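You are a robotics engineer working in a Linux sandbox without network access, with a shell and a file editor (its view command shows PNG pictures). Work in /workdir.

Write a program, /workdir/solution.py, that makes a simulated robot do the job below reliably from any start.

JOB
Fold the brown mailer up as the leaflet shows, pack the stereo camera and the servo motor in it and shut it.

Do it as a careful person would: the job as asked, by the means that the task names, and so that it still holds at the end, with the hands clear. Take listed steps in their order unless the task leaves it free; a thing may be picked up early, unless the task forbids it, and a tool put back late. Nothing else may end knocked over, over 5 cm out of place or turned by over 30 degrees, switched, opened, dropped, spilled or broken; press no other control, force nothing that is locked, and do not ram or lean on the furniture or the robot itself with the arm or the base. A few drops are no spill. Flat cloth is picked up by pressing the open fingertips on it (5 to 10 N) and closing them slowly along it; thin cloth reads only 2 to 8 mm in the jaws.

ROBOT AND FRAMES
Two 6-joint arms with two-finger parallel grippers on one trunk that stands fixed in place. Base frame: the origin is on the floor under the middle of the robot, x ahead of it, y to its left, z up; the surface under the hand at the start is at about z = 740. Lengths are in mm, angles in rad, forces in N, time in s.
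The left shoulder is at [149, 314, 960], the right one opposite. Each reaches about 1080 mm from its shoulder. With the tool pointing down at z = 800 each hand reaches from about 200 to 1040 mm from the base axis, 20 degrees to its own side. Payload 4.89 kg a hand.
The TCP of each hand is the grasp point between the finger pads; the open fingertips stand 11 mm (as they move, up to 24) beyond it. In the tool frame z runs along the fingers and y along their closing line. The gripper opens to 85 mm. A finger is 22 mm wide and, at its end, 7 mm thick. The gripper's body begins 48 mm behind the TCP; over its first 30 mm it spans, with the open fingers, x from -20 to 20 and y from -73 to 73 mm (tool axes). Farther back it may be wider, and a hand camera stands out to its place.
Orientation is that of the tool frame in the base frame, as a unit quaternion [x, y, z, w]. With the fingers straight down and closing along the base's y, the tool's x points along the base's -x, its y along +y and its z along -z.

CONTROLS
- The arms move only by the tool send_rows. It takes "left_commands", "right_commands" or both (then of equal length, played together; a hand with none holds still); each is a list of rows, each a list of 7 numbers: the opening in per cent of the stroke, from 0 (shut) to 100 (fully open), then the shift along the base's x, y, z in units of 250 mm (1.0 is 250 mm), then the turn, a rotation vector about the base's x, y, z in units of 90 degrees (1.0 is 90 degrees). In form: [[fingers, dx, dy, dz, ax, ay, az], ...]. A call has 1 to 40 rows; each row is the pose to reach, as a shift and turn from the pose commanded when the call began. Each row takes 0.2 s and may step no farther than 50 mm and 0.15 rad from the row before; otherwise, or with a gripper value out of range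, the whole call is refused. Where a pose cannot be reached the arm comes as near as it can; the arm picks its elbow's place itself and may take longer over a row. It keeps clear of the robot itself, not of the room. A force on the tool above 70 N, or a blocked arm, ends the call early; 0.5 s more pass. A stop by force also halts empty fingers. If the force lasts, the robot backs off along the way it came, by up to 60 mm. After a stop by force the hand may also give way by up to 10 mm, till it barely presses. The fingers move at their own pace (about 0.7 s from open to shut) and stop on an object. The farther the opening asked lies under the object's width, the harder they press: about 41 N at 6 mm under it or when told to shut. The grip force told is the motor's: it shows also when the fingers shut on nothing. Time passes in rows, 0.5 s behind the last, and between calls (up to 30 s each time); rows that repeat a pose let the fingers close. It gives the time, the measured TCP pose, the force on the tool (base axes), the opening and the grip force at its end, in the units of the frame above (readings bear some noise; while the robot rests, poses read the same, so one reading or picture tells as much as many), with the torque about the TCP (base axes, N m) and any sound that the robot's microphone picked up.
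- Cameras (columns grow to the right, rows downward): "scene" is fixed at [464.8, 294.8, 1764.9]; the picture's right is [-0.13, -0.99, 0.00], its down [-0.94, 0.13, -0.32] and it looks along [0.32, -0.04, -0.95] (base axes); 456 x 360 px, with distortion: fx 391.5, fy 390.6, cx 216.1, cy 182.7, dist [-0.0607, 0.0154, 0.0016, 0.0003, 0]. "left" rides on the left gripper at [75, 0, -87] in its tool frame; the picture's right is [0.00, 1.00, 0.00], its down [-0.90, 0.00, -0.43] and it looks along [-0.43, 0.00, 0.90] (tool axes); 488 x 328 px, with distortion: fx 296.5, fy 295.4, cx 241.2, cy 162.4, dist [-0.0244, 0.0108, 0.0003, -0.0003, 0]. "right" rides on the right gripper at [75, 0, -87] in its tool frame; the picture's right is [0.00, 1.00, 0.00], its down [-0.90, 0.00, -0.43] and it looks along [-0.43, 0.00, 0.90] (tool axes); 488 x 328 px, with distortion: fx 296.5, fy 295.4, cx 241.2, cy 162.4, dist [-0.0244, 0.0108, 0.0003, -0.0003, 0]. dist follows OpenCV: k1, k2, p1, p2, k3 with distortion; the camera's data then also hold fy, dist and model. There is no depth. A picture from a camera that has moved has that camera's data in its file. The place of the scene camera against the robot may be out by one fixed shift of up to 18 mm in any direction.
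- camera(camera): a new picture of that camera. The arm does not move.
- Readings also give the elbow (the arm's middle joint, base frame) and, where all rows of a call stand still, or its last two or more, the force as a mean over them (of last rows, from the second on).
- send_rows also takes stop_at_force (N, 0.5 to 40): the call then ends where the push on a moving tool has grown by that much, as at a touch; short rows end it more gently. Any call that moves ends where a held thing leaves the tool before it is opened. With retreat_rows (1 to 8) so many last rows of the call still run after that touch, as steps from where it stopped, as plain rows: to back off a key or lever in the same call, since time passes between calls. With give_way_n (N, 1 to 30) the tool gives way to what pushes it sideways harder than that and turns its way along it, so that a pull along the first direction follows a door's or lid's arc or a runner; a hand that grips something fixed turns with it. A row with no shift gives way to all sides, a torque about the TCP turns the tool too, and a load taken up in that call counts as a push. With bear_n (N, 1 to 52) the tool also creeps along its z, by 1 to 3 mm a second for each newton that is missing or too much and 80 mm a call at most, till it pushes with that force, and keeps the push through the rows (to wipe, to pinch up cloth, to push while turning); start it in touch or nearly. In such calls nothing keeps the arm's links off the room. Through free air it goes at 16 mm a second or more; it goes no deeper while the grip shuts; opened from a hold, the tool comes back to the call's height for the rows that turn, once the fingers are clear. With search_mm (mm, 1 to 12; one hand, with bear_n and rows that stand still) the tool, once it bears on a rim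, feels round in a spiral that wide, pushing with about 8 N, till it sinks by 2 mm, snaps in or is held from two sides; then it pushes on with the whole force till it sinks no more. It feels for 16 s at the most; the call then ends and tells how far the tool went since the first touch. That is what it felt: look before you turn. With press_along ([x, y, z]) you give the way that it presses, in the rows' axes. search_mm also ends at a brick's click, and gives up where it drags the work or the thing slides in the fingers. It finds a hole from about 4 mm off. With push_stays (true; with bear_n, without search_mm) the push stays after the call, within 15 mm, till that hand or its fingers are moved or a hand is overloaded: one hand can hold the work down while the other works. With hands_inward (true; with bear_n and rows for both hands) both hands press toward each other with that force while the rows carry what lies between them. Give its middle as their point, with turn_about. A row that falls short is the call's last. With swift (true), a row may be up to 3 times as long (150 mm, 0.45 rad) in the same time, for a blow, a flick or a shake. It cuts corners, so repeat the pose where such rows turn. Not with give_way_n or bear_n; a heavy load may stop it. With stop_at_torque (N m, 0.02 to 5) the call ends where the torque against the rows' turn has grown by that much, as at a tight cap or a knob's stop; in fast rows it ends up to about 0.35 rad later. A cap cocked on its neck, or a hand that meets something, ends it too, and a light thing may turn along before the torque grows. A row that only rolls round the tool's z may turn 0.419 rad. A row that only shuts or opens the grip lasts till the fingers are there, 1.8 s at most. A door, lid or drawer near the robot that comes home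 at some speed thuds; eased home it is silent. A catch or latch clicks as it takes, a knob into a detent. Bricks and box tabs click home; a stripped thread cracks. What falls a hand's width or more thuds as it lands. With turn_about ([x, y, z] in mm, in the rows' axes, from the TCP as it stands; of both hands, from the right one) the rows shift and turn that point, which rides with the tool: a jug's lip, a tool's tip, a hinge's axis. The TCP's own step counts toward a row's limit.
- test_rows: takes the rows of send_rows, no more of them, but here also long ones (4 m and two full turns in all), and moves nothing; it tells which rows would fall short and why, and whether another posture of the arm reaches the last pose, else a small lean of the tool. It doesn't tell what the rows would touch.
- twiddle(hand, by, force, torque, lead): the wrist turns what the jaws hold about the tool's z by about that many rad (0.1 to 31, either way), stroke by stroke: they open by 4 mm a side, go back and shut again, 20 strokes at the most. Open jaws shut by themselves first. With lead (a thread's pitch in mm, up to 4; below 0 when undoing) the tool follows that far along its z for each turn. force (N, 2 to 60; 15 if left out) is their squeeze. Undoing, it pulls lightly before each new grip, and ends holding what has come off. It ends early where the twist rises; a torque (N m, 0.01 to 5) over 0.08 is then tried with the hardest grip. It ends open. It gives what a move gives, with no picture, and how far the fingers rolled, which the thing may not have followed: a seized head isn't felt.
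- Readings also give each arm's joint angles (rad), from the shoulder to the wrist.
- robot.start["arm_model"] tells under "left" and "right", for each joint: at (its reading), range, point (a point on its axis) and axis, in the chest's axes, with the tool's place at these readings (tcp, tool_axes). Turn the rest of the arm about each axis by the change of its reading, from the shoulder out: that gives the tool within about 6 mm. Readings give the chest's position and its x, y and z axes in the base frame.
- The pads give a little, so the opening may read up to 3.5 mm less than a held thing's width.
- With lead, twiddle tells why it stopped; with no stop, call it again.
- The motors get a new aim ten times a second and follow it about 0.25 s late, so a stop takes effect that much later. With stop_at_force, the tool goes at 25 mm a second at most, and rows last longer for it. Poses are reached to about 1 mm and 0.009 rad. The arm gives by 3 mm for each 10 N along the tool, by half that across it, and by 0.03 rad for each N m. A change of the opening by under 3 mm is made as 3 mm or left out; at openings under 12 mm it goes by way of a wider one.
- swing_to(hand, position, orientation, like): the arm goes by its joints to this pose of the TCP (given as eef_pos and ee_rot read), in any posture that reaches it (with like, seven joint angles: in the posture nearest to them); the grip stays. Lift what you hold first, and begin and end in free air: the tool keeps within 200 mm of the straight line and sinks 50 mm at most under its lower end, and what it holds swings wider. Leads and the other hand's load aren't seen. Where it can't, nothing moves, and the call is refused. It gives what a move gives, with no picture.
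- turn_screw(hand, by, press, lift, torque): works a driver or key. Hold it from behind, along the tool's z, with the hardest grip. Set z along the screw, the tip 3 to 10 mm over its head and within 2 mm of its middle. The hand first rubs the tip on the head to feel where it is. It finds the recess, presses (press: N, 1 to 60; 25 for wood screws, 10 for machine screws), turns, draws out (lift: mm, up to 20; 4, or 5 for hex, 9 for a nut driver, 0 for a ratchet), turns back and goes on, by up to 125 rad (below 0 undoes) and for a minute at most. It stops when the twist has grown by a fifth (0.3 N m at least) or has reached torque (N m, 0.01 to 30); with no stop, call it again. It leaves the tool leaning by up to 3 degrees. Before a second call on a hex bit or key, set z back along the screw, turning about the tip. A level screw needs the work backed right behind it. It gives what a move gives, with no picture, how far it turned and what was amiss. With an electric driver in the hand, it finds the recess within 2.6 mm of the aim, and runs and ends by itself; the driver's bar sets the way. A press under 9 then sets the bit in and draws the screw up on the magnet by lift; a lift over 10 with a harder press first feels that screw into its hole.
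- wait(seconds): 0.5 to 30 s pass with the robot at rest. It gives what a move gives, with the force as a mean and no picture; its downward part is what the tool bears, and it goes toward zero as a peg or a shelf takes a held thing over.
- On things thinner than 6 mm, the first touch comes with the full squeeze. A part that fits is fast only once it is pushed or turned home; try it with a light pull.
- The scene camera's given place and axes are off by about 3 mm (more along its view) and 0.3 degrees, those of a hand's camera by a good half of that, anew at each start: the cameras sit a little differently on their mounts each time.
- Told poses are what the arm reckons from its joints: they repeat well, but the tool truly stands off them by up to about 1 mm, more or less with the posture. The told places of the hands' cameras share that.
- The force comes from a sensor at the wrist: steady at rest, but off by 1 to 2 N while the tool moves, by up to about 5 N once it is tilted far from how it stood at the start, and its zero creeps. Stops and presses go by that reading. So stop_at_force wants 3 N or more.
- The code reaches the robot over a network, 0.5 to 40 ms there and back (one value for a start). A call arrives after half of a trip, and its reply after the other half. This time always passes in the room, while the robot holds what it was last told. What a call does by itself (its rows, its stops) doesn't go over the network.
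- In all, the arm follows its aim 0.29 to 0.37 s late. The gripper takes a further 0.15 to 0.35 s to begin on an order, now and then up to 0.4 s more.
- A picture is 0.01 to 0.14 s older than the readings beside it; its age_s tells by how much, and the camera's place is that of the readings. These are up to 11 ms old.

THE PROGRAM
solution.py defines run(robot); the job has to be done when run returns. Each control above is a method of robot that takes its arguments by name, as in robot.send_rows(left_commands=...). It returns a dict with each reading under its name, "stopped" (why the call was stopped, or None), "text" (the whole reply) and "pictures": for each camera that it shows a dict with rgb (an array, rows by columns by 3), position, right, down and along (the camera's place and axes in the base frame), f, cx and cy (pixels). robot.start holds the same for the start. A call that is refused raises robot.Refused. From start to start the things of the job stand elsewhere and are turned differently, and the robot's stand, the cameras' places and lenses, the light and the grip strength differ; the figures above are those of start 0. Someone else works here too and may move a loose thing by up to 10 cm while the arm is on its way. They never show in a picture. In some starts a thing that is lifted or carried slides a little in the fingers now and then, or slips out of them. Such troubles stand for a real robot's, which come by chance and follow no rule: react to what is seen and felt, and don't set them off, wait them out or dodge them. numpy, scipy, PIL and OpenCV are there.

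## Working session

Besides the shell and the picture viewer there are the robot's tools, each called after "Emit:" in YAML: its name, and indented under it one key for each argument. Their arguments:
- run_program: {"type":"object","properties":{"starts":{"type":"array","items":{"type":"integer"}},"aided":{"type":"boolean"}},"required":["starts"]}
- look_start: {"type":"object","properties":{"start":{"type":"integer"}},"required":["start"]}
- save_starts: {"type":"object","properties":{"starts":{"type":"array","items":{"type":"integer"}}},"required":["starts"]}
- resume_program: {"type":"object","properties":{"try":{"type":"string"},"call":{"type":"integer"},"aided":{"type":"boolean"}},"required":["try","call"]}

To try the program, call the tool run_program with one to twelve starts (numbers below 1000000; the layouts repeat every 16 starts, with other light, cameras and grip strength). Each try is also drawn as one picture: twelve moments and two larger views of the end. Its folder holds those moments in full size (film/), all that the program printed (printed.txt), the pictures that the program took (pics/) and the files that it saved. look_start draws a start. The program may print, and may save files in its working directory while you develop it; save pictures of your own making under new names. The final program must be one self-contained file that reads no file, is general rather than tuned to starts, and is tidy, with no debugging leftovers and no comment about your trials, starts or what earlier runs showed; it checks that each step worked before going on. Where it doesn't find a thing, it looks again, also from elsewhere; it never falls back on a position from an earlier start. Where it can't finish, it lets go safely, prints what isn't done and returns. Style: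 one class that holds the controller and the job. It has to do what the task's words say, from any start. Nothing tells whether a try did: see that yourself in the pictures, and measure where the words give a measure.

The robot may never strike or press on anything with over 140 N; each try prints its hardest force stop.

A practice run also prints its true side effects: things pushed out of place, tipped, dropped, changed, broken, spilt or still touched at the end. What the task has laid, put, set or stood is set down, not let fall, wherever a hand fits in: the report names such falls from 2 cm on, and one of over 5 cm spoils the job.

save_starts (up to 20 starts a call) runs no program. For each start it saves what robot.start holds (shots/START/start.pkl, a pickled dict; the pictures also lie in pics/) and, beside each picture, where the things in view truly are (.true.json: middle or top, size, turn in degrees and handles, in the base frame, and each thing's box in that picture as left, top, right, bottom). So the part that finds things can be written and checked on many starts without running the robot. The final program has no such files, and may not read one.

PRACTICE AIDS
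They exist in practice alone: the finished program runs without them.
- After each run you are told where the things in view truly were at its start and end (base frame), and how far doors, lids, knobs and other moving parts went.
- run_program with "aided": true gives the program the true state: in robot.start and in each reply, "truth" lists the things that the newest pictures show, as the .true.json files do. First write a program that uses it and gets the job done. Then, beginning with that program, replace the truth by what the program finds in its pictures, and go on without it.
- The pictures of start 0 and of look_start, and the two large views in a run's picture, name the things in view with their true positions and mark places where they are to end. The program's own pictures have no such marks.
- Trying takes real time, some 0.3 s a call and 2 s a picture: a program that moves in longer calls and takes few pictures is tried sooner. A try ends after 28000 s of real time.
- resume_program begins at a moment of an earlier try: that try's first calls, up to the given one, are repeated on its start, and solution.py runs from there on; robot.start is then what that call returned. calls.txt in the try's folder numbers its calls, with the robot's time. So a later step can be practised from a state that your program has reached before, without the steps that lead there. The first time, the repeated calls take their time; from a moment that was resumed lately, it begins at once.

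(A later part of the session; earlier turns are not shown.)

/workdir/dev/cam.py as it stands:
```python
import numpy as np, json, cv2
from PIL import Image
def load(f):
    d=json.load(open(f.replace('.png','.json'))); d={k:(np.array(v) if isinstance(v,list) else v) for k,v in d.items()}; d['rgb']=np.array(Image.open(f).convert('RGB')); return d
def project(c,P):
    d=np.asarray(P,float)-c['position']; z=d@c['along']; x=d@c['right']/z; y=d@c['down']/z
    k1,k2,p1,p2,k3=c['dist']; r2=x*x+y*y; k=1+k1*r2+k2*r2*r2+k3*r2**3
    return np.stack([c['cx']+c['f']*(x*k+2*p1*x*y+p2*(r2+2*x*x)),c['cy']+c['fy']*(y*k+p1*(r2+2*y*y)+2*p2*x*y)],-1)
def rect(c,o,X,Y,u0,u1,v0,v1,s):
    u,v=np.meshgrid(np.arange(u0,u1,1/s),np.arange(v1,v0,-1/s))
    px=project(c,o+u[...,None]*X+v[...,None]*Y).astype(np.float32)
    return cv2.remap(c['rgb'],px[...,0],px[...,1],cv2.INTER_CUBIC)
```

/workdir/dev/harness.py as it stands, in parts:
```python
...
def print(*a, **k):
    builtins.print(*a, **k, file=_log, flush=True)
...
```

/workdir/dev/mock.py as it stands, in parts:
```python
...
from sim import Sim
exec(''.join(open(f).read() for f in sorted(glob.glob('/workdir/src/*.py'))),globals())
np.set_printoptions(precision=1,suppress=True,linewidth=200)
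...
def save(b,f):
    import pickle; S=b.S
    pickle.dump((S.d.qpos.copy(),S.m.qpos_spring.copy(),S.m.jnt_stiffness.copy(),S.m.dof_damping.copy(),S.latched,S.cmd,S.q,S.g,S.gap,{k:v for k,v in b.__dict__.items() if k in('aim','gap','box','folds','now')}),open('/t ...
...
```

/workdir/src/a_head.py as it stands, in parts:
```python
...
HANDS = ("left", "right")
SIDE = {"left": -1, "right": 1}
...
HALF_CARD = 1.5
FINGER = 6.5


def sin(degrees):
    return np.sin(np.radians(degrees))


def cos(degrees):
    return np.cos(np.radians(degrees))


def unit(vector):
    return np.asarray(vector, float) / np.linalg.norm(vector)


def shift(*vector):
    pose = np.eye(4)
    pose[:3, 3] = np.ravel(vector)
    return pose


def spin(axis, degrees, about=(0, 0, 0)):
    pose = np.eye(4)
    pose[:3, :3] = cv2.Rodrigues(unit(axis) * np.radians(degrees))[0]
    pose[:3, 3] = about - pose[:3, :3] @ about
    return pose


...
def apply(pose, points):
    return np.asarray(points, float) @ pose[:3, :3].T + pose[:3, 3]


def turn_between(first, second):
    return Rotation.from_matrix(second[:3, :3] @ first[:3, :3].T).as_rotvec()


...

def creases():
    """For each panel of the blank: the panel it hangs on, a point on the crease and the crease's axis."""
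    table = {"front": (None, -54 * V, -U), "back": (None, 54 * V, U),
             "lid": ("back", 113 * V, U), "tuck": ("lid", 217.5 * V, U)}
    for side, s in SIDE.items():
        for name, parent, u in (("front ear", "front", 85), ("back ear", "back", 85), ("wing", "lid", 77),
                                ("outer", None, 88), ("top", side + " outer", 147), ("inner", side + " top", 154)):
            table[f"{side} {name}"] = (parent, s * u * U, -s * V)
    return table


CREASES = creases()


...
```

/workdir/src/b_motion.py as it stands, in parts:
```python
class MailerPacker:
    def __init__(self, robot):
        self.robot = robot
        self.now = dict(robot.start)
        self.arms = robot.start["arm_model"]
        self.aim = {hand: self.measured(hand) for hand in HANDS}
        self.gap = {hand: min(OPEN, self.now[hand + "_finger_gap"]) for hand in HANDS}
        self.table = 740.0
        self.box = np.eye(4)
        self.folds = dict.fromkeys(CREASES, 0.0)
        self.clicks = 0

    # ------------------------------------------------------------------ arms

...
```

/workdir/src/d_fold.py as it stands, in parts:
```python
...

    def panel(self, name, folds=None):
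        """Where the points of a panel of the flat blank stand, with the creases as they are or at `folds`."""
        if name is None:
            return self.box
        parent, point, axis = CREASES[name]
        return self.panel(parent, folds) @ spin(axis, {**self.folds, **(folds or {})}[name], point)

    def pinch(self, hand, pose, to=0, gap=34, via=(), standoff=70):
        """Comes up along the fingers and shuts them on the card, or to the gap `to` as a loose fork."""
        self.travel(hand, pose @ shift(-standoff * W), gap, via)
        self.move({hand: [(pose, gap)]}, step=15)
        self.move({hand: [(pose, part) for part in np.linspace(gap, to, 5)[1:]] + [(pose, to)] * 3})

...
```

View /workdir/pics/m.png

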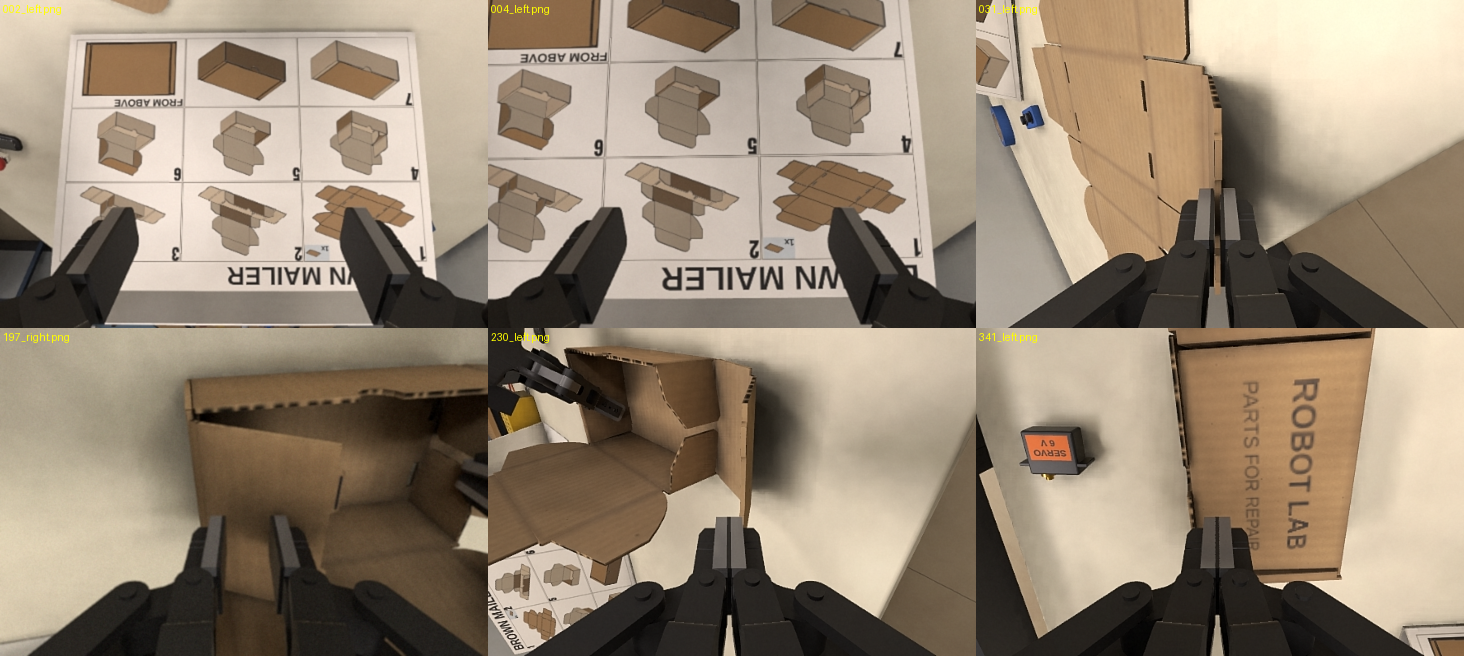

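```bash
cd /workdir; python - <<'E'
import sys; sys.path.insert(0,'dev')
from cam import *
import glob,pickle
f=sorted(glob.glob('runs/039*/pics/*left.png'))[-1]
n,st,tr=pickle.load(open(glob.glob('runs/039*/state_end.pk')[0],'rb'))
t=tr['servo motor']; print(t, tr['stereo camera'])
a=np.radians(t['yaw']); X=np.array([np.cos(a),np.sin(a),0]); Y=np.array([-np.sin(a),np.cos(a),0])
ims=[rect(load(f),np.array([*t['centre'][:2],758.]),X,Y,-50,50,-50,50,4)]
for s,cam,name,z in ((11,'left','servo motor',758),(12,'left','servo motor',758),(4,'right','servo motor',758),(6,'scene','stereo camera',760),(6,'scene','servo motor',758)):
    d=json.load(open(f'shots/{s}/pics/000_scene.true.json')); d=d.get('things',d) if isinstance(d,dict) else d
    t=[x for x in d if x['name']==name][0]
    a=np.radians(t['yaw']); X=np.array([np.cos(a),np.sin(a),0]); Y=np.array([-np.sin(a),np.cos(a),0])
    ims.append(rect(load(f'shots/{s}/pics/000_{cam}.png'),np.array([*t['centre'][:2],z]),X,Y,-50,50,-50,50,4))
for im in ims:
    cv2.rectangle(im,(200-108,200-86),(200+108,200+86),(0,255,0),1); cv2.drawMarker(im,(200,200),(0,255,0))
Image.fromarray(np.vstack([np.hstack(ims[:3]),np.hstack(ims[3:])])).save('pics/m.png')
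E
```

```text
{'name': 'servo motor', 'centre': [245.0, 10.0, 749.0], 'size': [54.0, 43.0, 18.0], 'yaw': 180.0, 'tilt': 0, 'foot_top_z': [740.0, 758.0]} {'name': 'stereo camera', 'centre': [968.0, -101.0, 750.0], 'size': [90.0, 34.0, 20.0], 'yaw': -35.0, 'tilt': 0, 'foot_top_z': [740.0, 760.0]}
```

View /workdir/pics/m.png

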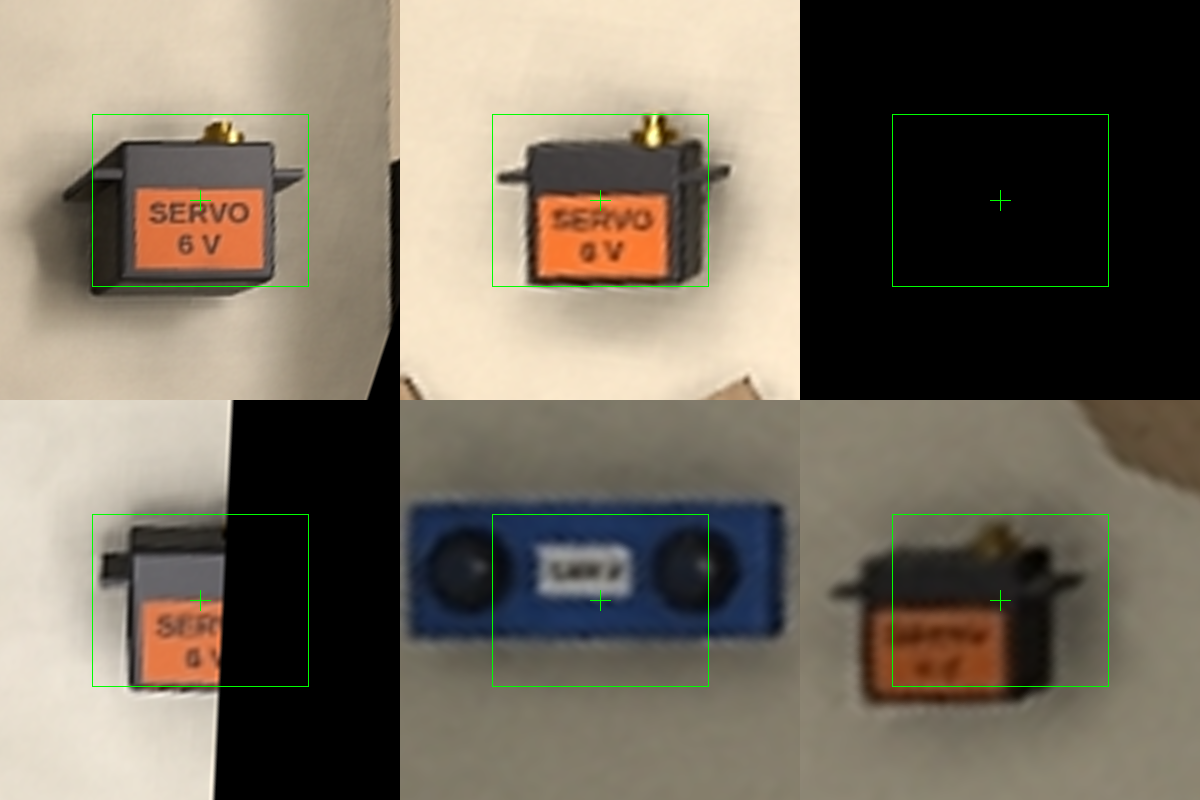

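```bash
cd /workdir; python - <<'E'
s=open('src/a_head.py').read()
s=s.replace('''CREASES = creases()
''','''def outlines():
    """For each panel of the blank (None is the base): the corners of its outline."""
    halves = {None: [(88, -54), (88, 54)], "back": [(85, 54), (85, 113)], "lid": [(77, 113), (77, 217.5)],
              "front": [(0, -102.5), (7, -105.5), (10, -112.5), (85, -112.5), (85, -54)],
              "tuck": [(73, 217.5), (73, 251), (71.5, 258.5), (67, 265), (60.5, 269), (53, 270.5)]}
    table = {name: half + [(-u, v) for u, v in half[::-1] if u] for name, half in halves.items()}
    ear = [(85, 56), (131, 56), (134.5, 59), (134.5, 95), (108, 109.5), (85, 111)]
    inner = [(154, 51), (211, 48), (211, 36), (213.5, 35), (213.5, 20), (211, 19)]
    right = {"front ear": [(u, -v) for u, v in ear], "back ear": ear,
             "wing": [(77, 116), (83, 116.5), (98, 126), (114, 141), (126.5, 160), (126.5, 194), (77, 211)],
             "outer": [(88, -55), (147, -55), (147, 55), (88, 55)], "top": [(147, -52), (154, -52), (154, 52), (147, 52)],
             "inner": inner + [(u, -v) for u, v in inner[::-1]]}
    for side, s in SIDE.items():
        table.update({f"{side} {name}": [(s * u, v) for u, v in corners] for name, corners in right.items()})
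    return {name: np.array([(u, v, 0.0) for u, v in corners]) for name, corners in table.items()}


def edge_marks(corners, spacing=6):
    """Points along an outline, away from its corners, and the outward direction at each."""
    points, outward = [], []
    ahead = np.roll(corners, -1, axis=0) - corners
    sense = np.sign(np.cross(corners, ahead)[:, 2].sum())
    for corner, edge in zip(corners, ahead):
        count = int(np.linalg.norm(edge) / spacing)
        points += [corner + (k + 0.5) / count * edge for k in range(count)]
        outward += [sense * np.cross(unit(edge), W)] * count
    return np.array(points), np.array(outward)


CREASES = creases()
OUTLINES = outlines()
MARKS = {name: edge_marks(corners) for name, corners in OUTLINES.items()}
''')
s=s.replace('''def turn_between(''','''def nudge(offset):
    """The pose for a small shift (the first three numbers) and a small turn in degrees (the last three)."""
    pose = shift(offset[:3])
    pose[:3, :3] = cv2.Rodrigues(np.radians(offset[3:6]))[0]
    return pose


def heading(pose):
    return np.degrees(np.arctan2(pose[1, 0], pose[0, 0]))


def wrapped(degrees):
    return (degrees + 180) % 360 - 180


def turn_between(''')
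open('src/a_head.py','w').write(s)
s=open('src/b_motion.py').read()
s=s.replace('''        self.clicks = 0
''','''        self.clicks = 0
        self.mounts = {camera: np.zeros(6) for camera in (*HANDS, "scene")}
''')
open('src/b_motion.py','w').write(s)
s=open('src/d_fold.py').read()
a=s.index('    def panel('); b=s.index('    def pinch(')
panel=s[a:b]; open('src/d_fold.py','w').write(s[:a]+s[b:])
open('src/c_see.py','w').write('''    # ------------------------------------------------------------------ seeing

'''+panel+'''    def picture(self, camera):
        return self.prepared(camera, self.robot.camera(camera=camera)["pictures"][camera])

    def prepared(self, camera, shot):
        """A picture with the camera's pose, and with its colours set against those of the table."""
        pose = shift(shot["position"])
        pose[:3, :3] = np.column_stack([shot["right"], shot["down"], shot["along"]])
        rgb = np.asarray(shot["rgb"], np.float32) + 2
        soft = cv2.blur(rgb, (5, 5)).reshape(-1, 3)
        warmth, light = np.log(soft[:, 0] / soft[:, 2]), soft.sum(1)
        pale = (warmth > -0.05) & (warmth < 0.42) & (light < 740)
        pale &= light >= np.percentile(light[pale] if pale.any() else light, 65)
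        return {**shot, "camera": camera, "pose": pose, "rgb": rgb / np.median(soft[pale] if pale.any() else soft, axis=0)}

    def pixels(self, shot, points):
        local = apply(np.linalg.inv(shot["pose"] @ nudge(self.mounts[shot["camera"]])), points)
        x, y = (local[..., k] / np.maximum(local[..., 2], 10) for k in (0, 1))
        k1, k2, p1, p2, k3 = shot.get("dist", np.zeros(5))
        r2 = np.minimum(x * x + y * y, 1.5)
        radial = 1 + k1 * r2 + k2 * r2 ** 2 + k3 * r2 ** 3
        return np.stack([shot["cx"] + shot["f"] * (x * radial + 2 * p1 * x * y + p2 * (r2 + 2 * x * x)),
                         shot["cy"] + shot.get("fy", shot["f"]) * (y * radial + p1 * (r2 + 2 * y * y) + 2 * p2 * x * y)], -1)

    def sample(self, shot, pixels):
        """The colours at these pixels; black outside the picture."""
        return cv2.remap(shot["rgb"], np.clip(pixels, -9, 9999).astype(np.float32), None, cv2.INTER_LINEAR)

    def plan_view(self, shot, corner, cells, cell, height=0.0):
        """The picture as seen from straight above: rows run along y and columns along x, from `corner`."""
        x, y = np.meshgrid(corner[0] + cell * np.arange(cells[0]), corner[1] + cell * np.arange(cells[1]))
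        return self.sample(shot, self.pixels(shot, np.stack([x, y, np.full(x.shape, self.table + height)], -1)))

    def silhouette(self, shape, place):
        """A mask of the mailer; `place` turns points of the base frame into pixels of the mask."""
        mask = np.zeros(shape, np.uint8)
        for name, corners in OUTLINES.items():
            faces = place(apply(self.panel(name), np.vstack([corners + HALF_CARD * W, corners - HALF_CARD * W])))
            cv2.fillConvexPoly(mask, cv2.convexHull(np.round(np.clip(faces, -3000, 3000) * 8).astype(np.int32)), 1, shift=3)
        return mask

    def spot_mailer(self, shot):
        """Searches the whole scene picture for the mailer's silhouette and takes that as its rough pose."""
        colours = self.plan_view(shot, MAP_CORNER, MAP_CELLS, MAP_CELL) + 1e-3
        warmth, light = np.log(colours[..., 0] / colours[..., 2]), colours.mean(-1)
        card = np.where(light > 0.2, np.clip((warmth - 0.27) / 0.2, -1, 1), 0).astype(np.float32)
        eye, start, half, best = shot["pose"][:3, 3], self.box, 290 // MAP_CELL, (-np.inf,)

        def on_table(points):
            flat = eye[:2] + (points[:, :2] - eye[:2]) * (self.table - eye[2]) / (points[:, 2:] - eye[2])
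            return (flat - start[:2, 3]) / MAP_CELL + half

        for yaw in range(0, 360, 3):
            self.box = shift(start[:3, 3]) @ spin(W, yaw)
            mask = self.silhouette((2 * half + 1,) * 2, on_table)
            pattern = (mask - 0.7 * (cv2.dilate(mask, np.ones((9, 9), np.uint8)) - mask)).astype(np.float32)
            score = cv2.filter2D(card, -1, pattern / np.abs(pattern).sum(), borderType=cv2.BORDER_CONSTANT)
            _, top, _, cell = cv2.minMaxLoc(score)
            best = max(best, (top, yaw, cell))
        top, yaw, cell = best
        self.box = shift(*(MAP_CORNER + MAP_CELL * np.array(cell)), self.table + HALF_CARD) @ spin(W, yaw) if top > 0.4 else start
        return top

    def find_edges(self, shot, reach):
        """Follows the silhouette that the mailer should have and looks up to `reach` mm to both sides of it for
        the step from card to table.  Gives the marks found on each panel, their pixels and the edges' normals."""
        mask = self.silhouette(shot["rgb"].shape[:2], lambda points: self.pixels(shot, points))
        found, tried = {}, 0
        for name, (points, outward) in MARKS.items():
            pose = self.panel(name)
            at, ahead, above, outside = (self.pixels(shot, apply(pose, points + step)) for step in (0, np.cross(W, outward), W, outward))
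            normal = (ahead - at)[:, ::-1] * (1, -1)
            normal /= np.linalg.norm(normal, axis=1, keepdims=True) + 1e-9
            normal *= np.where(((outside - at) * normal).sum(1) < 0, -1, 1)[:, None]
            marks = points + HALF_CARD * np.sign(((above - at) * normal).sum(1))[:, None] * W
            at = self.pixels(shot, apply(pose, marks))
            scale = shot["f"] / np.linalg.norm(apply(pose, marks) - shot["pose"][:3, 3], axis=1)
            probe = np.round(at + 3 * normal).astype(int)
            keep = ((at > 5) & (at < np.array(mask.shape[::-1]) - 6)).all(1)
            keep[keep] = mask[probe[keep, 1], probe[keep, 0]] == 0
            if not keep.any():
                continue
            marks, at, normal = marks[keep], at[keep], normal[keep]
            span = max(2, reach * np.median(scale[keep]))
            offsets = np.arange(-int(2 * span) - 7, int(2 * span) + 8) / 2
            lines = at[:, None] + offsets[:, None] * normal[:, None]
            colours = np.mean([self.sample(shot, lines + k * normal[:, None, ::-1] * (1, -1)) for k in (-1, 0, 1)], axis=0) + 1e-3
            warmth, light = np.log(colours[..., 0] / colours[..., 2]), colours.mean(-1)
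            clear = colours[..., 2] - 0.6 * colours[..., 0]
            rise = clear[:, 9:-5] - clear[:, 5:-9]
            valid = (warmth[:, :-14] > 0.3) & (warmth[:, 14:] < 0.16) & (light[:, :-14] > 0.08) & (light[:, 14:] > 0.4)
            peak = np.argmax(np.where(valid, rise, -1), axis=1)
            rows = np.flatnonzero(valid[np.arange(len(peak)), peak])
            tried += (light[:, len(offsets) // 2] > 0.25).sum()
            near = clear[rows[:, None], peak[rows, None] + 7 + np.arange(-5, 6)]
            level = np.clip((near - near[:, :1]) / np.maximum(near[:, -1:] - near[:, :1], 0.03), -0.2, 1.2)
            offset = offsets[peak[rows] + 7] + 2.75 - level.sum(1) / 2
            if len(rows):
                found[name] = marks[rows], at[rows] + offset[:, None] * normal[rows], normal[rows]
        return found, tried

    def fit_mailer(self, shots, play=4.0, calibrate=()):
        """Fits the mailer's pose and folds to its edges in the pictures, and the mounts of the cameras named in
        `calibrate`.  `play` is how far the mailer may be off.  Gives the share and number of edges that fit."""
        box, folds, mounts = self.box, dict(self.folds), dict(self.mounts)
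        spread = np.r_[play, play, play / 2, [9 if folds[name] else 1.2 for name in CREASES],
                       np.ravel([[12] * 3 + [0.35] * 3 if camera == "scene" else [1.8] * 3 + [0.2] * 3 for camera in calibrate])]
        state = np.zeros(len(spread))

        def adopt(values):
            self.box = box @ nudge(np.r_[values[:2], 0, 0, 0, values[2]])
            self.folds = {name: folds[name] + change for name, change in zip(CREASES, values[3:])}
            for camera, change in zip(calibrate, values[3 + len(CREASES):].reshape(-1, 6)):
                self.mounts[camera] = mounts[camera] + change

        def misses(values):
            adopt(values)
            return np.concatenate([[]] + [((self.pixels(shot, apply(self.panel(name), marks)) - at) * normal).sum(1)
                                          for shot, (found, _) in zip(shots, edges) for name, (marks, at, normal) in found.items()])

        for reach in (3 * play + 4, 2 * play + 2, play + 2, 3, 2):
            adopt(state)
            edges = [self.find_edges(shot, reach) for shot in shots]
            miss = misses(state)
            slope = np.column_stack([(misses(state + 0.05 * step) - miss) / 0.05 for step in np.eye(len(state))])
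            step = np.zeros(len(state))
            for width in np.geomspace(reach, max(0.6, reach / 8), 12):
                weight = 1 / (1 + ((miss + slope @ step) / width) ** 2) ** 2 / max(1, width) ** 2
                information = slope.T @ (slope * weight[:, None]) + np.diag(spread ** -2.0)
                step = -np.linalg.solve(information, slope.T @ (weight * miss) + state / spread ** 2)
            state += step
        self.miss, self.edges = misses(state), edges
        good = (np.abs(self.miss) < 1.5).sum()
        doubt = np.sqrt(np.diag(np.linalg.inv(information)))
        self.seen = {name: self.folds[name] for name, error in zip(CREASES, doubt[3:]) if error < 4}
        self.doubt = doubt
        self.folds = folds
        return good / max(1, sum(tried for _, tried in edges)), good

''')
s=open('src/a_head.py').read()
s=s.replace('''FINGER = 6.5
''','''FINGER = 6.5
MAP_CORNER, MAP_CELLS, MAP_CELL = np.array([100, -700]), (260, 340), 5
''')
open('src/a_head.py','w').write(s)
E
cat > dev/off.py <<'E'
"""offline helpers: the real class without a robot"""
import glob, pickle, json, sys, time
exec(''.join(open(f).read() for f in sorted(glob.glob('/workdir/src/*.py'))))
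np.set_printoptions(precision=1, suppress=True, linewidth=200)
from PIL import Image
class Fake:
    def __init__(s, n): s.start = pickle.load(open(f'/workdir/shots/{n}/start.pkl', 'rb'))
def make(n):
    b = MailerPacker(Fake(n)); d = json.load(open(f'/workdir/shots/{n}/pics/000_scene.true.json'))
    b.truth = {x['name']: x for x in (d.get('things', d) if isinstance(d, dict) else d)}
    return b
def tbox(t): return shift(*t['centre'][:2], 741.5) @ spin(W, t['yaw'])
def err(b, T):
    D = np.linalg.inv(T) @ b.box; return np.r_[D[:2, 3], heading(D)]
def shot(b, f):
    d = json.load(open(f.replace('.png', '.json'))); d['rgb'] = np.array(Image.open(f).convert('RGB'))
    return b.prepared(f.split('_')[-1][:-4], d)
def draw(b, sh, k=0, z=2):
    im = cv2.resize(np.clip(sh['rgb'] * 190, 0, 255).astype(np.uint8), None, fx=z, fy=z, interpolation=cv2.INTER_CUBIC)
    old = b.folds; b.folds = {**old, **getattr(b, 'seen', {})}
    for n, c in OUTLINES.items():
        cv2.polylines(im, [np.round(np.clip((b.pixels(sh, apply(b.panel(n), c)) + .5) * z - .5, -3000, 3000) * 8).astype(np.int32)], True, (0, 90, 255), 1, cv2.LINE_AA, 3)
    for n, (m, at, nr) in b.edges[k][0].items():
        r = ((b.pixels(sh, apply(b.panel(n), m)) - at) * nr).sum(1)
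        for p, e in zip(at, r): cv2.circle(im, tuple(np.round((p + .5) * z - .5).astype(int)), 2, (0, 255, 0) if abs(e) < 1.5 else (255, 0, 0), -1)
    b.folds = old
    return im
def sheet(ims, cols, f='/workdir/pics/m.png'):
    h, w = max(i.shape[0] for i in ims), max(i.shape[1] for i in ims); out = np.zeros((h * -(-len(ims) // cols), w * cols, 3), np.uint8)
    for k, i in enumerate(ims): out[k // cols * h:k // cols * h + i.shape[0], k % cols * w:k % cols * w + i.shape[1]] = i
    Image.fromarray(out).save(f)
E
cat > /tmp/a.py <<'E'
exec(open('/workdir/dev/off.py').read())
for n in range(16):
    b=make(n); T=tbox(b.truth['brown mailer']); t=time.time()
    sh=b.prepared('scene',b.robot.start['pictures']['scene']); b.box=shift(700,200,741.5)
    top=b.spot_mailer(sh); e0=err(b,T); t1=time.time()
    r=b.fit_mailer([sh],5); print(n,'%.2f'%top,e0,err(b,T),'%.2f %d'%r,'bias %.2f sd %.2f'%(np.median(b.miss),np.std(b.miss)),'%.1f %.1f s'%(t1-t,time.time()-t1))
E
python /tmp/a.py
```

```text
0 0.32 [162.9 105.4 136. ] [155.1 104.5 135.3] 0.07 16 bias 0.11 sd 1.82 0.6 0.1 s
1 0.36 [141.7  77.8 157. ] [140.1  74.9 160.2] 0.05 11 bias 0.65 sd 1.62 0.5 0.1 s
2 0.34 [136.7  30.7 136. ] [136.1  36.  133.6] 0.03 6 bias -0.91 sd 0.76 0.6 0.1 s
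3 0.38 [-162.6  174.5 -104. ] [-151.2  178.5 -103.2] 0.14 32 bias -0.23 sd 1.18 0.6 0.1 s
4 0.35 [  35.9  -51.6 -159. ] [  33.9  -55.1 -159.6] 0.05 13 bias 0.09 sd 1.78 0.6 0.1 s
5 0.34 [  79.  -103.8   86. ] [ 80.3 -99.6  85.8] 0.04 9 bias -0.30 sd 1.19 0.6 0.1 s
6 0.30 [ 79.  82. -80.] [ 79.8  76.8 -80.9] 0.03 5 bias 0.07 sd 2.14 0.5 0.1 s
7 0.34 [193.2  17.2 130. ] [196.1  17.7 128.9] 0.03 8 bias -0.25 sd 1.66 0.5 0.1 s
8 0.30 [  64.8  -49.8 -178. ] [  69.6  -54.9 -176.3] 0.04 9 bias -0.00 sd 0.86 0.5 0.1 s
9 0.30 [  68.7  144.5 -175. ] [  68.6  152.4 -177.7] 0.20 47 bias -0.28 sd 1.76 0.5 0.1 s
10 0.34 [147.2  28.6 125. ] [143.8  30.1 122.2] 0.02 5 bias -2.32 sd 1.92 0.6 0.1 s
11 0.43 [ 8.8 -1.8  1. ] [11.  -2.5  0.8] 0.83 195 bias -0.39 sd 0.61 0.5 0.2 s
12 0.35 [ 108.8  -44.1 -179. ] [ 108.5  -47.1 -179.5] 0.09 20 bias -0.05 sd 0.90 0.5 0.1 s
13 0.35 [108.1 -25.2 123. ] [109.  -24.6 123. ] 0.00 1 bias -0.16 sd 2.71 0.5 0.1 s
14 0.34 [158.1  57.5 -92. ] [158.2  58.9 -92.6] 0.02 5 bias -0.61 sd 0.97 0.5 0.1 s
15 0.31 [ 30.4 -66.2 158. ] [ 28.4 -67.2 157.7] 0.03 7 bias -0.87 sd 1.69 0.6 0.1 s
```

```bash
cd /workdir; cat > /tmp/a.py <<'E'
exec(open('/workdir/dev/off.py').read())
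for n in range(16):
    b=make(n); T=tbox(b.truth['brown mailer']); b.box=T
    o=[]
    for cam in ('scene','left','right'):
        sh=b.prepared(cam,b.robot.start['pictures'][cam])
        p=b.pixels(sh,apply(T,[(u,v,0) for u in (-60,0,60) for v in (-30,20,90,160)]))[None]
        c=b.sample(sh,p)[0]; c=c[c.sum(1)>0.3]
        raw=np.asarray(b.robot.start['pictures'][cam]['rgb'],float)+2
        if len(c)>3: c=np.median(c,0); o.append('%s w%.2f l%.2f g%.2f ref%s'%(cam,np.log(c[0]/c[2]),c.mean(),np.log(c[1]/np.sqrt(c[0]*c[2])),(raw/sh['rgb'])[0,0].round()))
    print(n,*o)
E
python /tmp/a.py
```

```text
0 scene w0.31 l0.64 g0.01 ref[147. 137. 117.] left w0.19 l1.18 g0.01 ref[112. 103.  86.] right w0.33 l0.61 g-0.00 ref[145. 141. 121.]
1 scene w0.33 l0.67 g0.01 ref[149. 135. 121.] left w-0.20 l0.55 g-0.03 ref[99. 92. 79.] right w0.32 l0.63 g0.01 ref[156. 152. 140.]
2 scene w0.33 l0.72 g0.02 ref[183. 171. 153.] left w0.16 l0.68 g0.03 ref[125. 107.  94.] right w0.31 l0.61 g0.01 ref[184. 179. 165.]
3 scene w0.33 l0.62 g0.00 ref[156. 147. 126.] left w0.32 l0.69 g0.01 ref[155. 147. 125.] right w0.22 l0.35 g0.01 ref[152. 146. 123.]
4 scene w0.32 l0.66 g0.01 ref[181. 171. 154.] left w0.23 l1.05 g0.05 ref[162. 142. 126.] right w0.33 l0.68 g0.02 ref[221. 212. 198.]
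5 scene w0.33 l0.63 g0.02 ref[163. 152. 133.] left w-0.07 l0.27 g-0.05 ref[113. 104.  88.] right w0.33 l0.58 g0.02 ref[143. 131. 112.]
6 scene w0.32 l0.66 g0.02 ref[140. 133. 116.] left w0.30 l0.70 g0.01 ref[169. 168. 156.] right w0.33 l0.67 g0.02 ref[141. 132. 120.]
7 scene w0.33 l0.72 g0.01 ref[151. 144. 124.] left w0.31 l0.73 g0.03 ref[183. 175. 151.] right w0.33 l0.60 g0.01 ref[163. 156. 139.]
8 scene w0.32 l0.73 g0.02 ref[190. 180. 161.] left w0.24 l1.17 g0.04 ref[140. 128. 112.] right w0.33 l0.69 g0.02 ref[179. 170. 156.]
9 scene w0.32 l0.64 g0.00 ref[150. 138. 119.] left w0.31 l0.69 g0.01 ref[159. 150. 133.] right w0.32 l0.61 g0.00 ref[165. 159. 141.]
10 scene w0.33 l0.66 g0.01 ref[154. 146. 131.] left w0.24 l1.01 g0.04 ref[98. 90. 81.] right w0.33 l0.61 g0.02 ref[162. 156. 140.]
11 scene w0.35 l0.69 g0.02 ref[158. 149. 130.] left w0.30 l0.68 g0.02 ref[240. 222. 195.] right w0.34 l0.62 g0.02 ref[184. 173. 151.]
12 scene w0.33 l0.60 g0.01 ref[160. 144. 118.] left w0.26 l1.26 g0.02 ref[94. 86. 73.] right w0.22 l0.55 g0.01 ref[149. 138. 118.]
13 scene w0.33 l0.64 g0.01 ref[172. 166. 148.] left w0.25 l1.01 g0.01 ref[130. 117. 100.] right w0.33 l0.62 g0.01 ref[191. 168. 141.]
14 scene w0.32 l0.69 g0.02 ref[149. 147. 136.] left w0.31 l0.70 g-0.00 ref[129. 128. 116.] right w0.31 l0.60 g0.01 ref[162. 153. 135.]
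15 scene w0.33 l0.71 g0.01 ref[166. 157. 134.] left w0.31 l0.68 g0.01 ref[185. 177. 154.] right w0.33 l0.64 g0.01 ref[142. 134. 115.]
```

```bash
cd /workdir; sed -i 's|np.clip((warmth - 0.27) / 0.2, -1, 1)|np.clip((warmth - 0.2) / 0.12, -1, 1)|; s|clear = colours\[..., 2\] - 0.6 \* colours|clear = colours[..., 2] - 0.7 * colours|; s|(warmth\[:, :-14\] > 0.3) \& (warmth\[:, 14:\] < 0.16)|(warmth[:, :-14] > 0.2) \& (warmth[:, 14:] < 0.12)|' src/c_see.py; cat > /tmp/a.py <<'E'
exec(open('/workdir/dev/off.py').read())
b=make(11)
for cam in ('left','right','scene'):
    o=[]
    for f in sorted(glob.glob(f'/workdir/runs/03[4-9]*/pics/*{cam}.png')+glob.glob(f'/workdir/runs/02[0-5]*/pics/*{cam}.png'))[::4]:
        sh=shot(b,f); r=(np.array(Image.open(f).convert('RGB'),float)[0,0]+2)/sh['rgb'][0,0]
        o.append('%.2f/%d'%(np.log(r[0]/r[2]),r[1]))
    print(cam,*o)
for n in range(16):
    b=make(n); T=tbox(b.truth['brown mailer']); t=time.time()
    sh=b.prepared('scene',b.robot.start['pictures']['scene']); b.box=shift(700,200,741.5)
    top=b.spot_mailer(sh); e0=err(b,T); t1=time.time()
    r=b.fit_mailer([sh],5); print(n,'%.2f'%top,e0,err(b,T),'%.2f %d'%r,'bias %.2f sd %.2f'%(np.median(b.miss),np.std(b.miss)),'%.1f %.1f s'%(t1-t,time.time()-t1))
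E
python /tmp/a.py
```

```text
left 0.20/211 0.20/231 0.22/192 0.21/185 0.21/193 0.33/149 0.21/224 0.20/215 0.21/214 0.20/208 0.20/223 0.20/201 0.20/216 0.20/206 0.21/200 0.21/235 0.08/126 0.21/199 0.21/218 0.21/208 0.21/191
right 0.21/195 0.21/182 0.21/181 0.21/174 0.20/184 0.20/183 0.20/185 0.20/205 0.20/190 0.20/196 0.20/177 0.20/158 0.21/197 0.20/175 0.20/176 0.20/204 0.21/199 0.20/207
scene 0.20/150 0.21/146 0.20/149 0.21/149 0.20/151 0.21/149 0.21/149 0.21/149 0.21/147 0.21/150
0 0.83 [ 2.2 -3.5  1. ] [ 1.  -1.5  0.5] 0.82 191 bias -0.27 sd 0.30 0.5 0.2 s
1 0.86 [ 0.8  1.8 -2. ] [ 1.8  1.8 -0.5] 0.87 204 bias -0.25 sd 0.39 0.5 0.2 s
2 0.85 [9.9 0.2 1. ] [ 7.7 -0.3  0.1] 0.84 197 bias -0.11 sd 0.30 0.6 0.2 s
3 0.90 [  2.4 -10.9   1. ] [ -0.7 -11.8   0.4] 0.98 229 bias -0.52 sd 0.43 0.6 0.2 s
4 0.88 [-4.3 -2.7  0. ] [-5.6 -4.7 -0.2] 0.91 214 bias -0.43 sd 0.53 0.5 0.2 s
5 0.86 [ 6.5  6.6 -1. ] [8.2 8.2 0.1] 0.83 195 bias -0.24 sd 0.36 0.6 0.2 s
6 0.84 [-9.1  5.5  1. ] [-9.5  3.9  0.2] 0.85 200 bias -0.70 sd 0.52 0.6 0.2 s
7 0.86 [-6.6  6.3  1. ] [-6.6  5.6  0.1] 1.00 229 bias -0.15 sd 0.25 0.6 0.2 s
8 0.83 [ 8.2 -6.7 -1. ] [ 8.3 -7.  -0.5] 1.00 234 bias -0.13 sd 0.21 0.6 0.2 s
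9 0.82 [ 1.6 -6.9 -1. ] [ 5.3 -6.9  0.4] 1.00 235 bias -0.11 sd 0.26 0.6 0.2 s
10 0.84 [-10.5   9.7  -1. ] [-10.    8.9  -0.6] 0.94 218 bias -0.41 sd 0.52 0.6 0.2 s
11 0.90 [ 8.8 -1.8  1. ] [10.8 -2.5  0.7] 0.83 196 bias -0.40 sd 0.51 0.6 0.2 s
12 0.87 [-2.3 19.   1. ] [-5.6 14.4  0.1] 1.00 235 bias -0.33 sd 0.33 0.6 0.2 s
13 0.86 [-12.2   4.    0. ] [-9.2  3.3  0.2] 1.00 231 bias -0.12 sd 0.19 0.6 0.2 s
14 0.87 [-9.2 -6.7  1. ] [-8.4 -7.5 -0.4] 0.98 230 bias -0.23 sd 0.37 0.6 0.2 s
15 0.84 [17.7  9.   2. ] [13.6  6.   0.4] 0.93 218 bias -0.34 sd 0.45 0.6 0.2 s
```

```bash
cd /workdir; git init -q 2>/dev/null; mv src/d_fold.py src/e_fold.py; mv src/f_shut.py src/g_shut.py; python - <<'E'
s=open('src/c_see.py').read()
a=s.index('    def prepared('); b=s.index('    def pixels(')
s=s[:a]+'''    def prepared(self, camera, shot):
        """A picture with the camera's pose, and with its colours given as multiples of the table's.  A camera's
        colour cast is taken from its first picture, in which the table is the large pale thing."""
        pose = shift(shot["position"])
        pose[:3, :3] = np.column_stack([shot["right"], shot["down"], shot["along"]])
        rgb = np.asarray(shot["rgb"], np.float32) + 2
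        soft = cv2.blur(rgb, (5, 5)).reshape(-1, 3)
        if camera not in self.casts:
            pale = soft[soft.sum(1) >= np.percentile(soft.sum(1), 70)]
            self.casts[camera] = np.median(pale / pale.mean(1, keepdims=True), axis=0)
        warmth, light = hues(soft / self.casts[camera])
        bare = np.abs(warmth) < 0.06
        level = np.percentile(light[bare], 80) if bare.mean() > 0.03 else 0
        level = max(level, 0.9 * np.percentile(light, 80))
        return {**shot, "camera": camera, "pose": pose, "rgb": (rgb / self.casts[camera] / level).astype(np.float32)}

'''+s[b:]
s=s.replace('''        colours = self.plan_view(shot, MAP_CORNER, MAP_CELLS, MAP_CELL) + 1e-3
        warmth, light = np.log(colours[..., 0] / colours[..., 2]), colours.mean(-1)
''','''        warmth, light = hues(self.plan_view(shot, MAP_CORNER, MAP_CELLS, MAP_CELL))
''')
s=s.replace('''for k in (-1, 0, 1)], axis=0) + 1e-3
            warmth, light = np.log(colours[..., 0] / colours[..., 2]), colours.mean(-1)
''','''for k in (-1, 0, 1)], axis=0)
            warmth, light = hues(colours)
''')
s+='''    def find_item(self, shot, name, near=None):
        """The pose of the stereo camera (the blue bar) or the servo (under its orange label), or None."""
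        corner, cells, cell = (MAP_CORNER, 2 * np.array(MAP_CELLS), MAP_CELL / 2) if near is None else (near[:2] - 160, (320, 320), 1)
        colours = self.plan_view(shot, corner, cells, cell, 18 if name == SERVO else 10)
        warmth, light = hues(colours)
        green = colours[..., 1] / (colours[..., 0] + 1e-3)
        mask = (warmth > 0.8) & (green > 0.42) & (green < 0.7) & (light > 0.25) if name == SERVO else (warmth < -0.55) & (light > 0.06)
        size, best = np.array((33, 21) if name == SERVO else (92, 38)), (0.45, None)
        for blob in blobs(cv2.morphologyEx(mask.astype(np.uint8), cv2.MORPH_CLOSE, disc(3 / cell))):
            middle, sides, angle = cv2.minAreaRect(blob)
            if cv2.contourArea(cv2.convexHull(blob)) > 0.8 * sides[0] * sides[1]:
                misfit = np.abs(np.log((np.sort(sides)[::-1] + 1) * cell / size)).max()
                pose = shift(*(corner + cell * np.array(middle)), self.table) @ spin(W, angle + 90 * (sides[0] < sides[1]))
                best = (misfit, pose) if misfit < best[0] else best
        pose = best[1]
        if pose is not None and name == SERVO:
            ends = [[(u, s * v, 9) for u in range(-14, 15, 2) for v in range(14, 30)] for s in (1, -1)]
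            dark = (hues(self.sample(shot, self.pixels(shot, apply(pose, ends))))[1] < 0.45).mean(1)
            pose = pose @ spin(W, 180 * np.argmax(dark)) @ shift(8.5 * V)
        return pose

    def map_table(self, shots):
        """Maps how far each place is from the table's edge, from other things on it and from tall things."""
        bare = np.zeros(MAP_CELLS[::-1], np.uint8)
        for shot in shots:
            warmth, light = hues(cv2.GaussianBlur(self.plan_view(shot, MAP_CORNER, MAP_CELLS, MAP_CELL), (0, 0), 0.7))
            bare |= cv2.morphologyEx(((np.abs(warmth) < 0.042) & (light > 0.5)).astype(np.uint8), cv2.MORPH_OPEN, disc(2))
        ours = self.silhouette(bare.shape, lambda points: (points[:, :2] - MAP_CORNER) / MAP_CELL)
        for name, pose in self.items.items():
            cv2.fillConvexPoly(ours, np.round((apply(pose, ITEM_OUTLINES[name])[:, :2] - MAP_CORNER) / MAP_CELL).astype(np.int32), 1)
        ours = cv2.dilate(ours, disc(3))
        joined = cv2.drawContours(np.zeros_like(bare), [max(blobs(bare | ours), key=cv2.contourArea)], 0, 1, -1)
        top = cv2.fillConvexPoly(np.zeros_like(bare), cv2.convexHull(cv2.findNonZero(joined & bare)), 1)
        things = cv2.morphologyEx(cv2.erode(top, disc(3)) & (1 - (bare | ours)), cv2.MORPH_OPEN, disc(1))
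        tall = cv2.drawContours(np.zeros_like(bare), [blob for blob in blobs(things) if cv2.contourArea(blob) * MAP_CELL ** 2 > 25000], -1, 1, -1)
        self.maps = {name: MAP_CELL * (cv2.distanceTransform(free, cv2.DIST_L2, 5) - cv2.distanceTransform(1 - free, cv2.DIST_L2, 5)).clip(-200, 200)
                     for name, free in (("edge", top), ("things", 1 - things), ("tall", 1 - tall))}

    def room(self, kind, points):
        cells = np.clip(np.round((np.asarray(points)[..., :2] - MAP_CORNER) / MAP_CELL), 0, np.array(MAP_CELLS) - 1).astype(int)
        return self.maps[kind][cells[..., 1], cells[..., 0]]

'''
open('src/c_see.py','w').write(s)
s=open('src/a_head.py').read()
s=s.replace('''FINGER = 6.5
''','''FINGER = 6.5
CAMERA, SERVO = "stereo camera", "servo motor"
ITEM_OUTLINES = {name: np.array([(x, y, 0), (-x, y, 0), (-x, -y, 0), (x, -y, 0)]) for name, x, y in ((CAMERA, 45, 17), (SERVO, 27, 22))}
''')
s=s.replace('''def creases():''','''def hues(colours):
    """How much warmer than the table these colours are, and how light."""
    return np.log((colours[..., 0] + 1e-3) / (colours[..., 2] + 1e-3)), colours.mean(-1)


def disc(radius):
    return cv2.getStructuringElement(cv2.MORPH_ELLIPSE, (2 * int(radius) + 1,) * 2)


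def blobs(mask):
    return cv2.findContours(mask, cv2.RETR_EXTERNAL, cv2.CHAIN_APPROX_SIMPLE)[0]


def creases():''')
open('src/a_head.py','w').write(s)
s=open('src/b_motion.py').read()
s=s.replace('''        self.clicks = 0
''','''        self.clicks = 0
        self.items, self.casts, self.maps, self.seen = {}, {}, {}, {}
''')
open('src/b_motion.py','w').write(s)
E
cat > /tmp/a.py <<'E'
exec(open('/workdir/dev/off.py').read())
ims=[]
for n in range(16):
    b=make(n); T=tbox(b.truth['brown mailer']); t=time.time()
    sh=b.prepared('scene',b.robot.start['pictures']['scene']); b.box=shift(700,200,741.5)
    top=b.spot_mailer(sh); r=b.fit_mailer([sh],5); off=b.box[:2,3]-T[:2,3]; o=[]
    for name in (SERVO,CAMERA):
        p=b.find_item(sh,name); t=b.truth[name]
        if p is None: o.append('NONE'); continue
        b.items[name]=p; o.append(np.r_[p[:2,3]-t['centre'][:2]-off,wrapped(heading(p)-t['yaw'])])
    print(n,'%.2f %.2f'%(top,r[0]),*o)
    b.map_table([sh])
    im=np.clip(b.plan_view(sh,MAP_CORNER,MAP_CELLS,MAP_CELL)*190,0,255).astype(np.uint8)
    for k,c in (('edge',(0,255,0)),('things',(255,255,0)),('tall',(255,0,0))):
        cv2.drawContours(im,cv2.findContours(((b.maps[k]>0)==(k=='edge')).astype(np.uint8),cv2.RETR_LIST,cv2.CHAIN_APPROX_NONE)[0],-1,c,1)
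    ims.append(np.ascontiguousarray(im.transpose(1,0,2)[::-1,::-1]))
sheet(ims,4)
E
python /tmp/a.py
```

```text
0 0.83 0.82 [ 2.6 -1.3 -0.5] [0.5 2.2 0.8]
1 0.84 0.87 [-3.2 -1.  -3. ] [  1.9   1.8 178.6]
2 0.82 0.84 [-1.3 -3.4  0.8] [1.  1.1 0. ]
3 0.90 0.98 NONE [  2.6   0.2 179.7]
4 0.87 0.91 [ 0.2 -1.7  9.5] [ 4.4 -0.8  0.1]
5 0.86 0.83 NONE [  2.3   1.9 179.1]
6 0.80 0.86 [-2.3 -4.9  0. ] [ 3.  -0.3  0. ]
7 0.86 1.00 NONE [0.1 1.3 0.1]
8 0.81 1.00 [ -4.7   1.9 -20. ] [ 0.9 -1.  -0.3]
9 0.84 1.00 [ 1.4 -4.4  4. ] [  0.3  -0.6 178.7]
10 0.85 0.94 NONE [ 2.  -0.7  0. ]
11 0.89 0.83 [-1.1  2.9  2.5] [   1.7    0.5 -178.7]
12 0.86 1.00 NONE [   3.1   -1.1 -179.4]
13 0.85 1.00 [-2.  -1.5 -0.7] [ 0.1 -0.5 -0.7]
14 0.85 0.98 [-4.4  0.6  1.2] [  2.    0.2 179. ]
15 0.83 0.93 [-6.1 -3.2 -7.6] [1.4 1.7 0. ]
```

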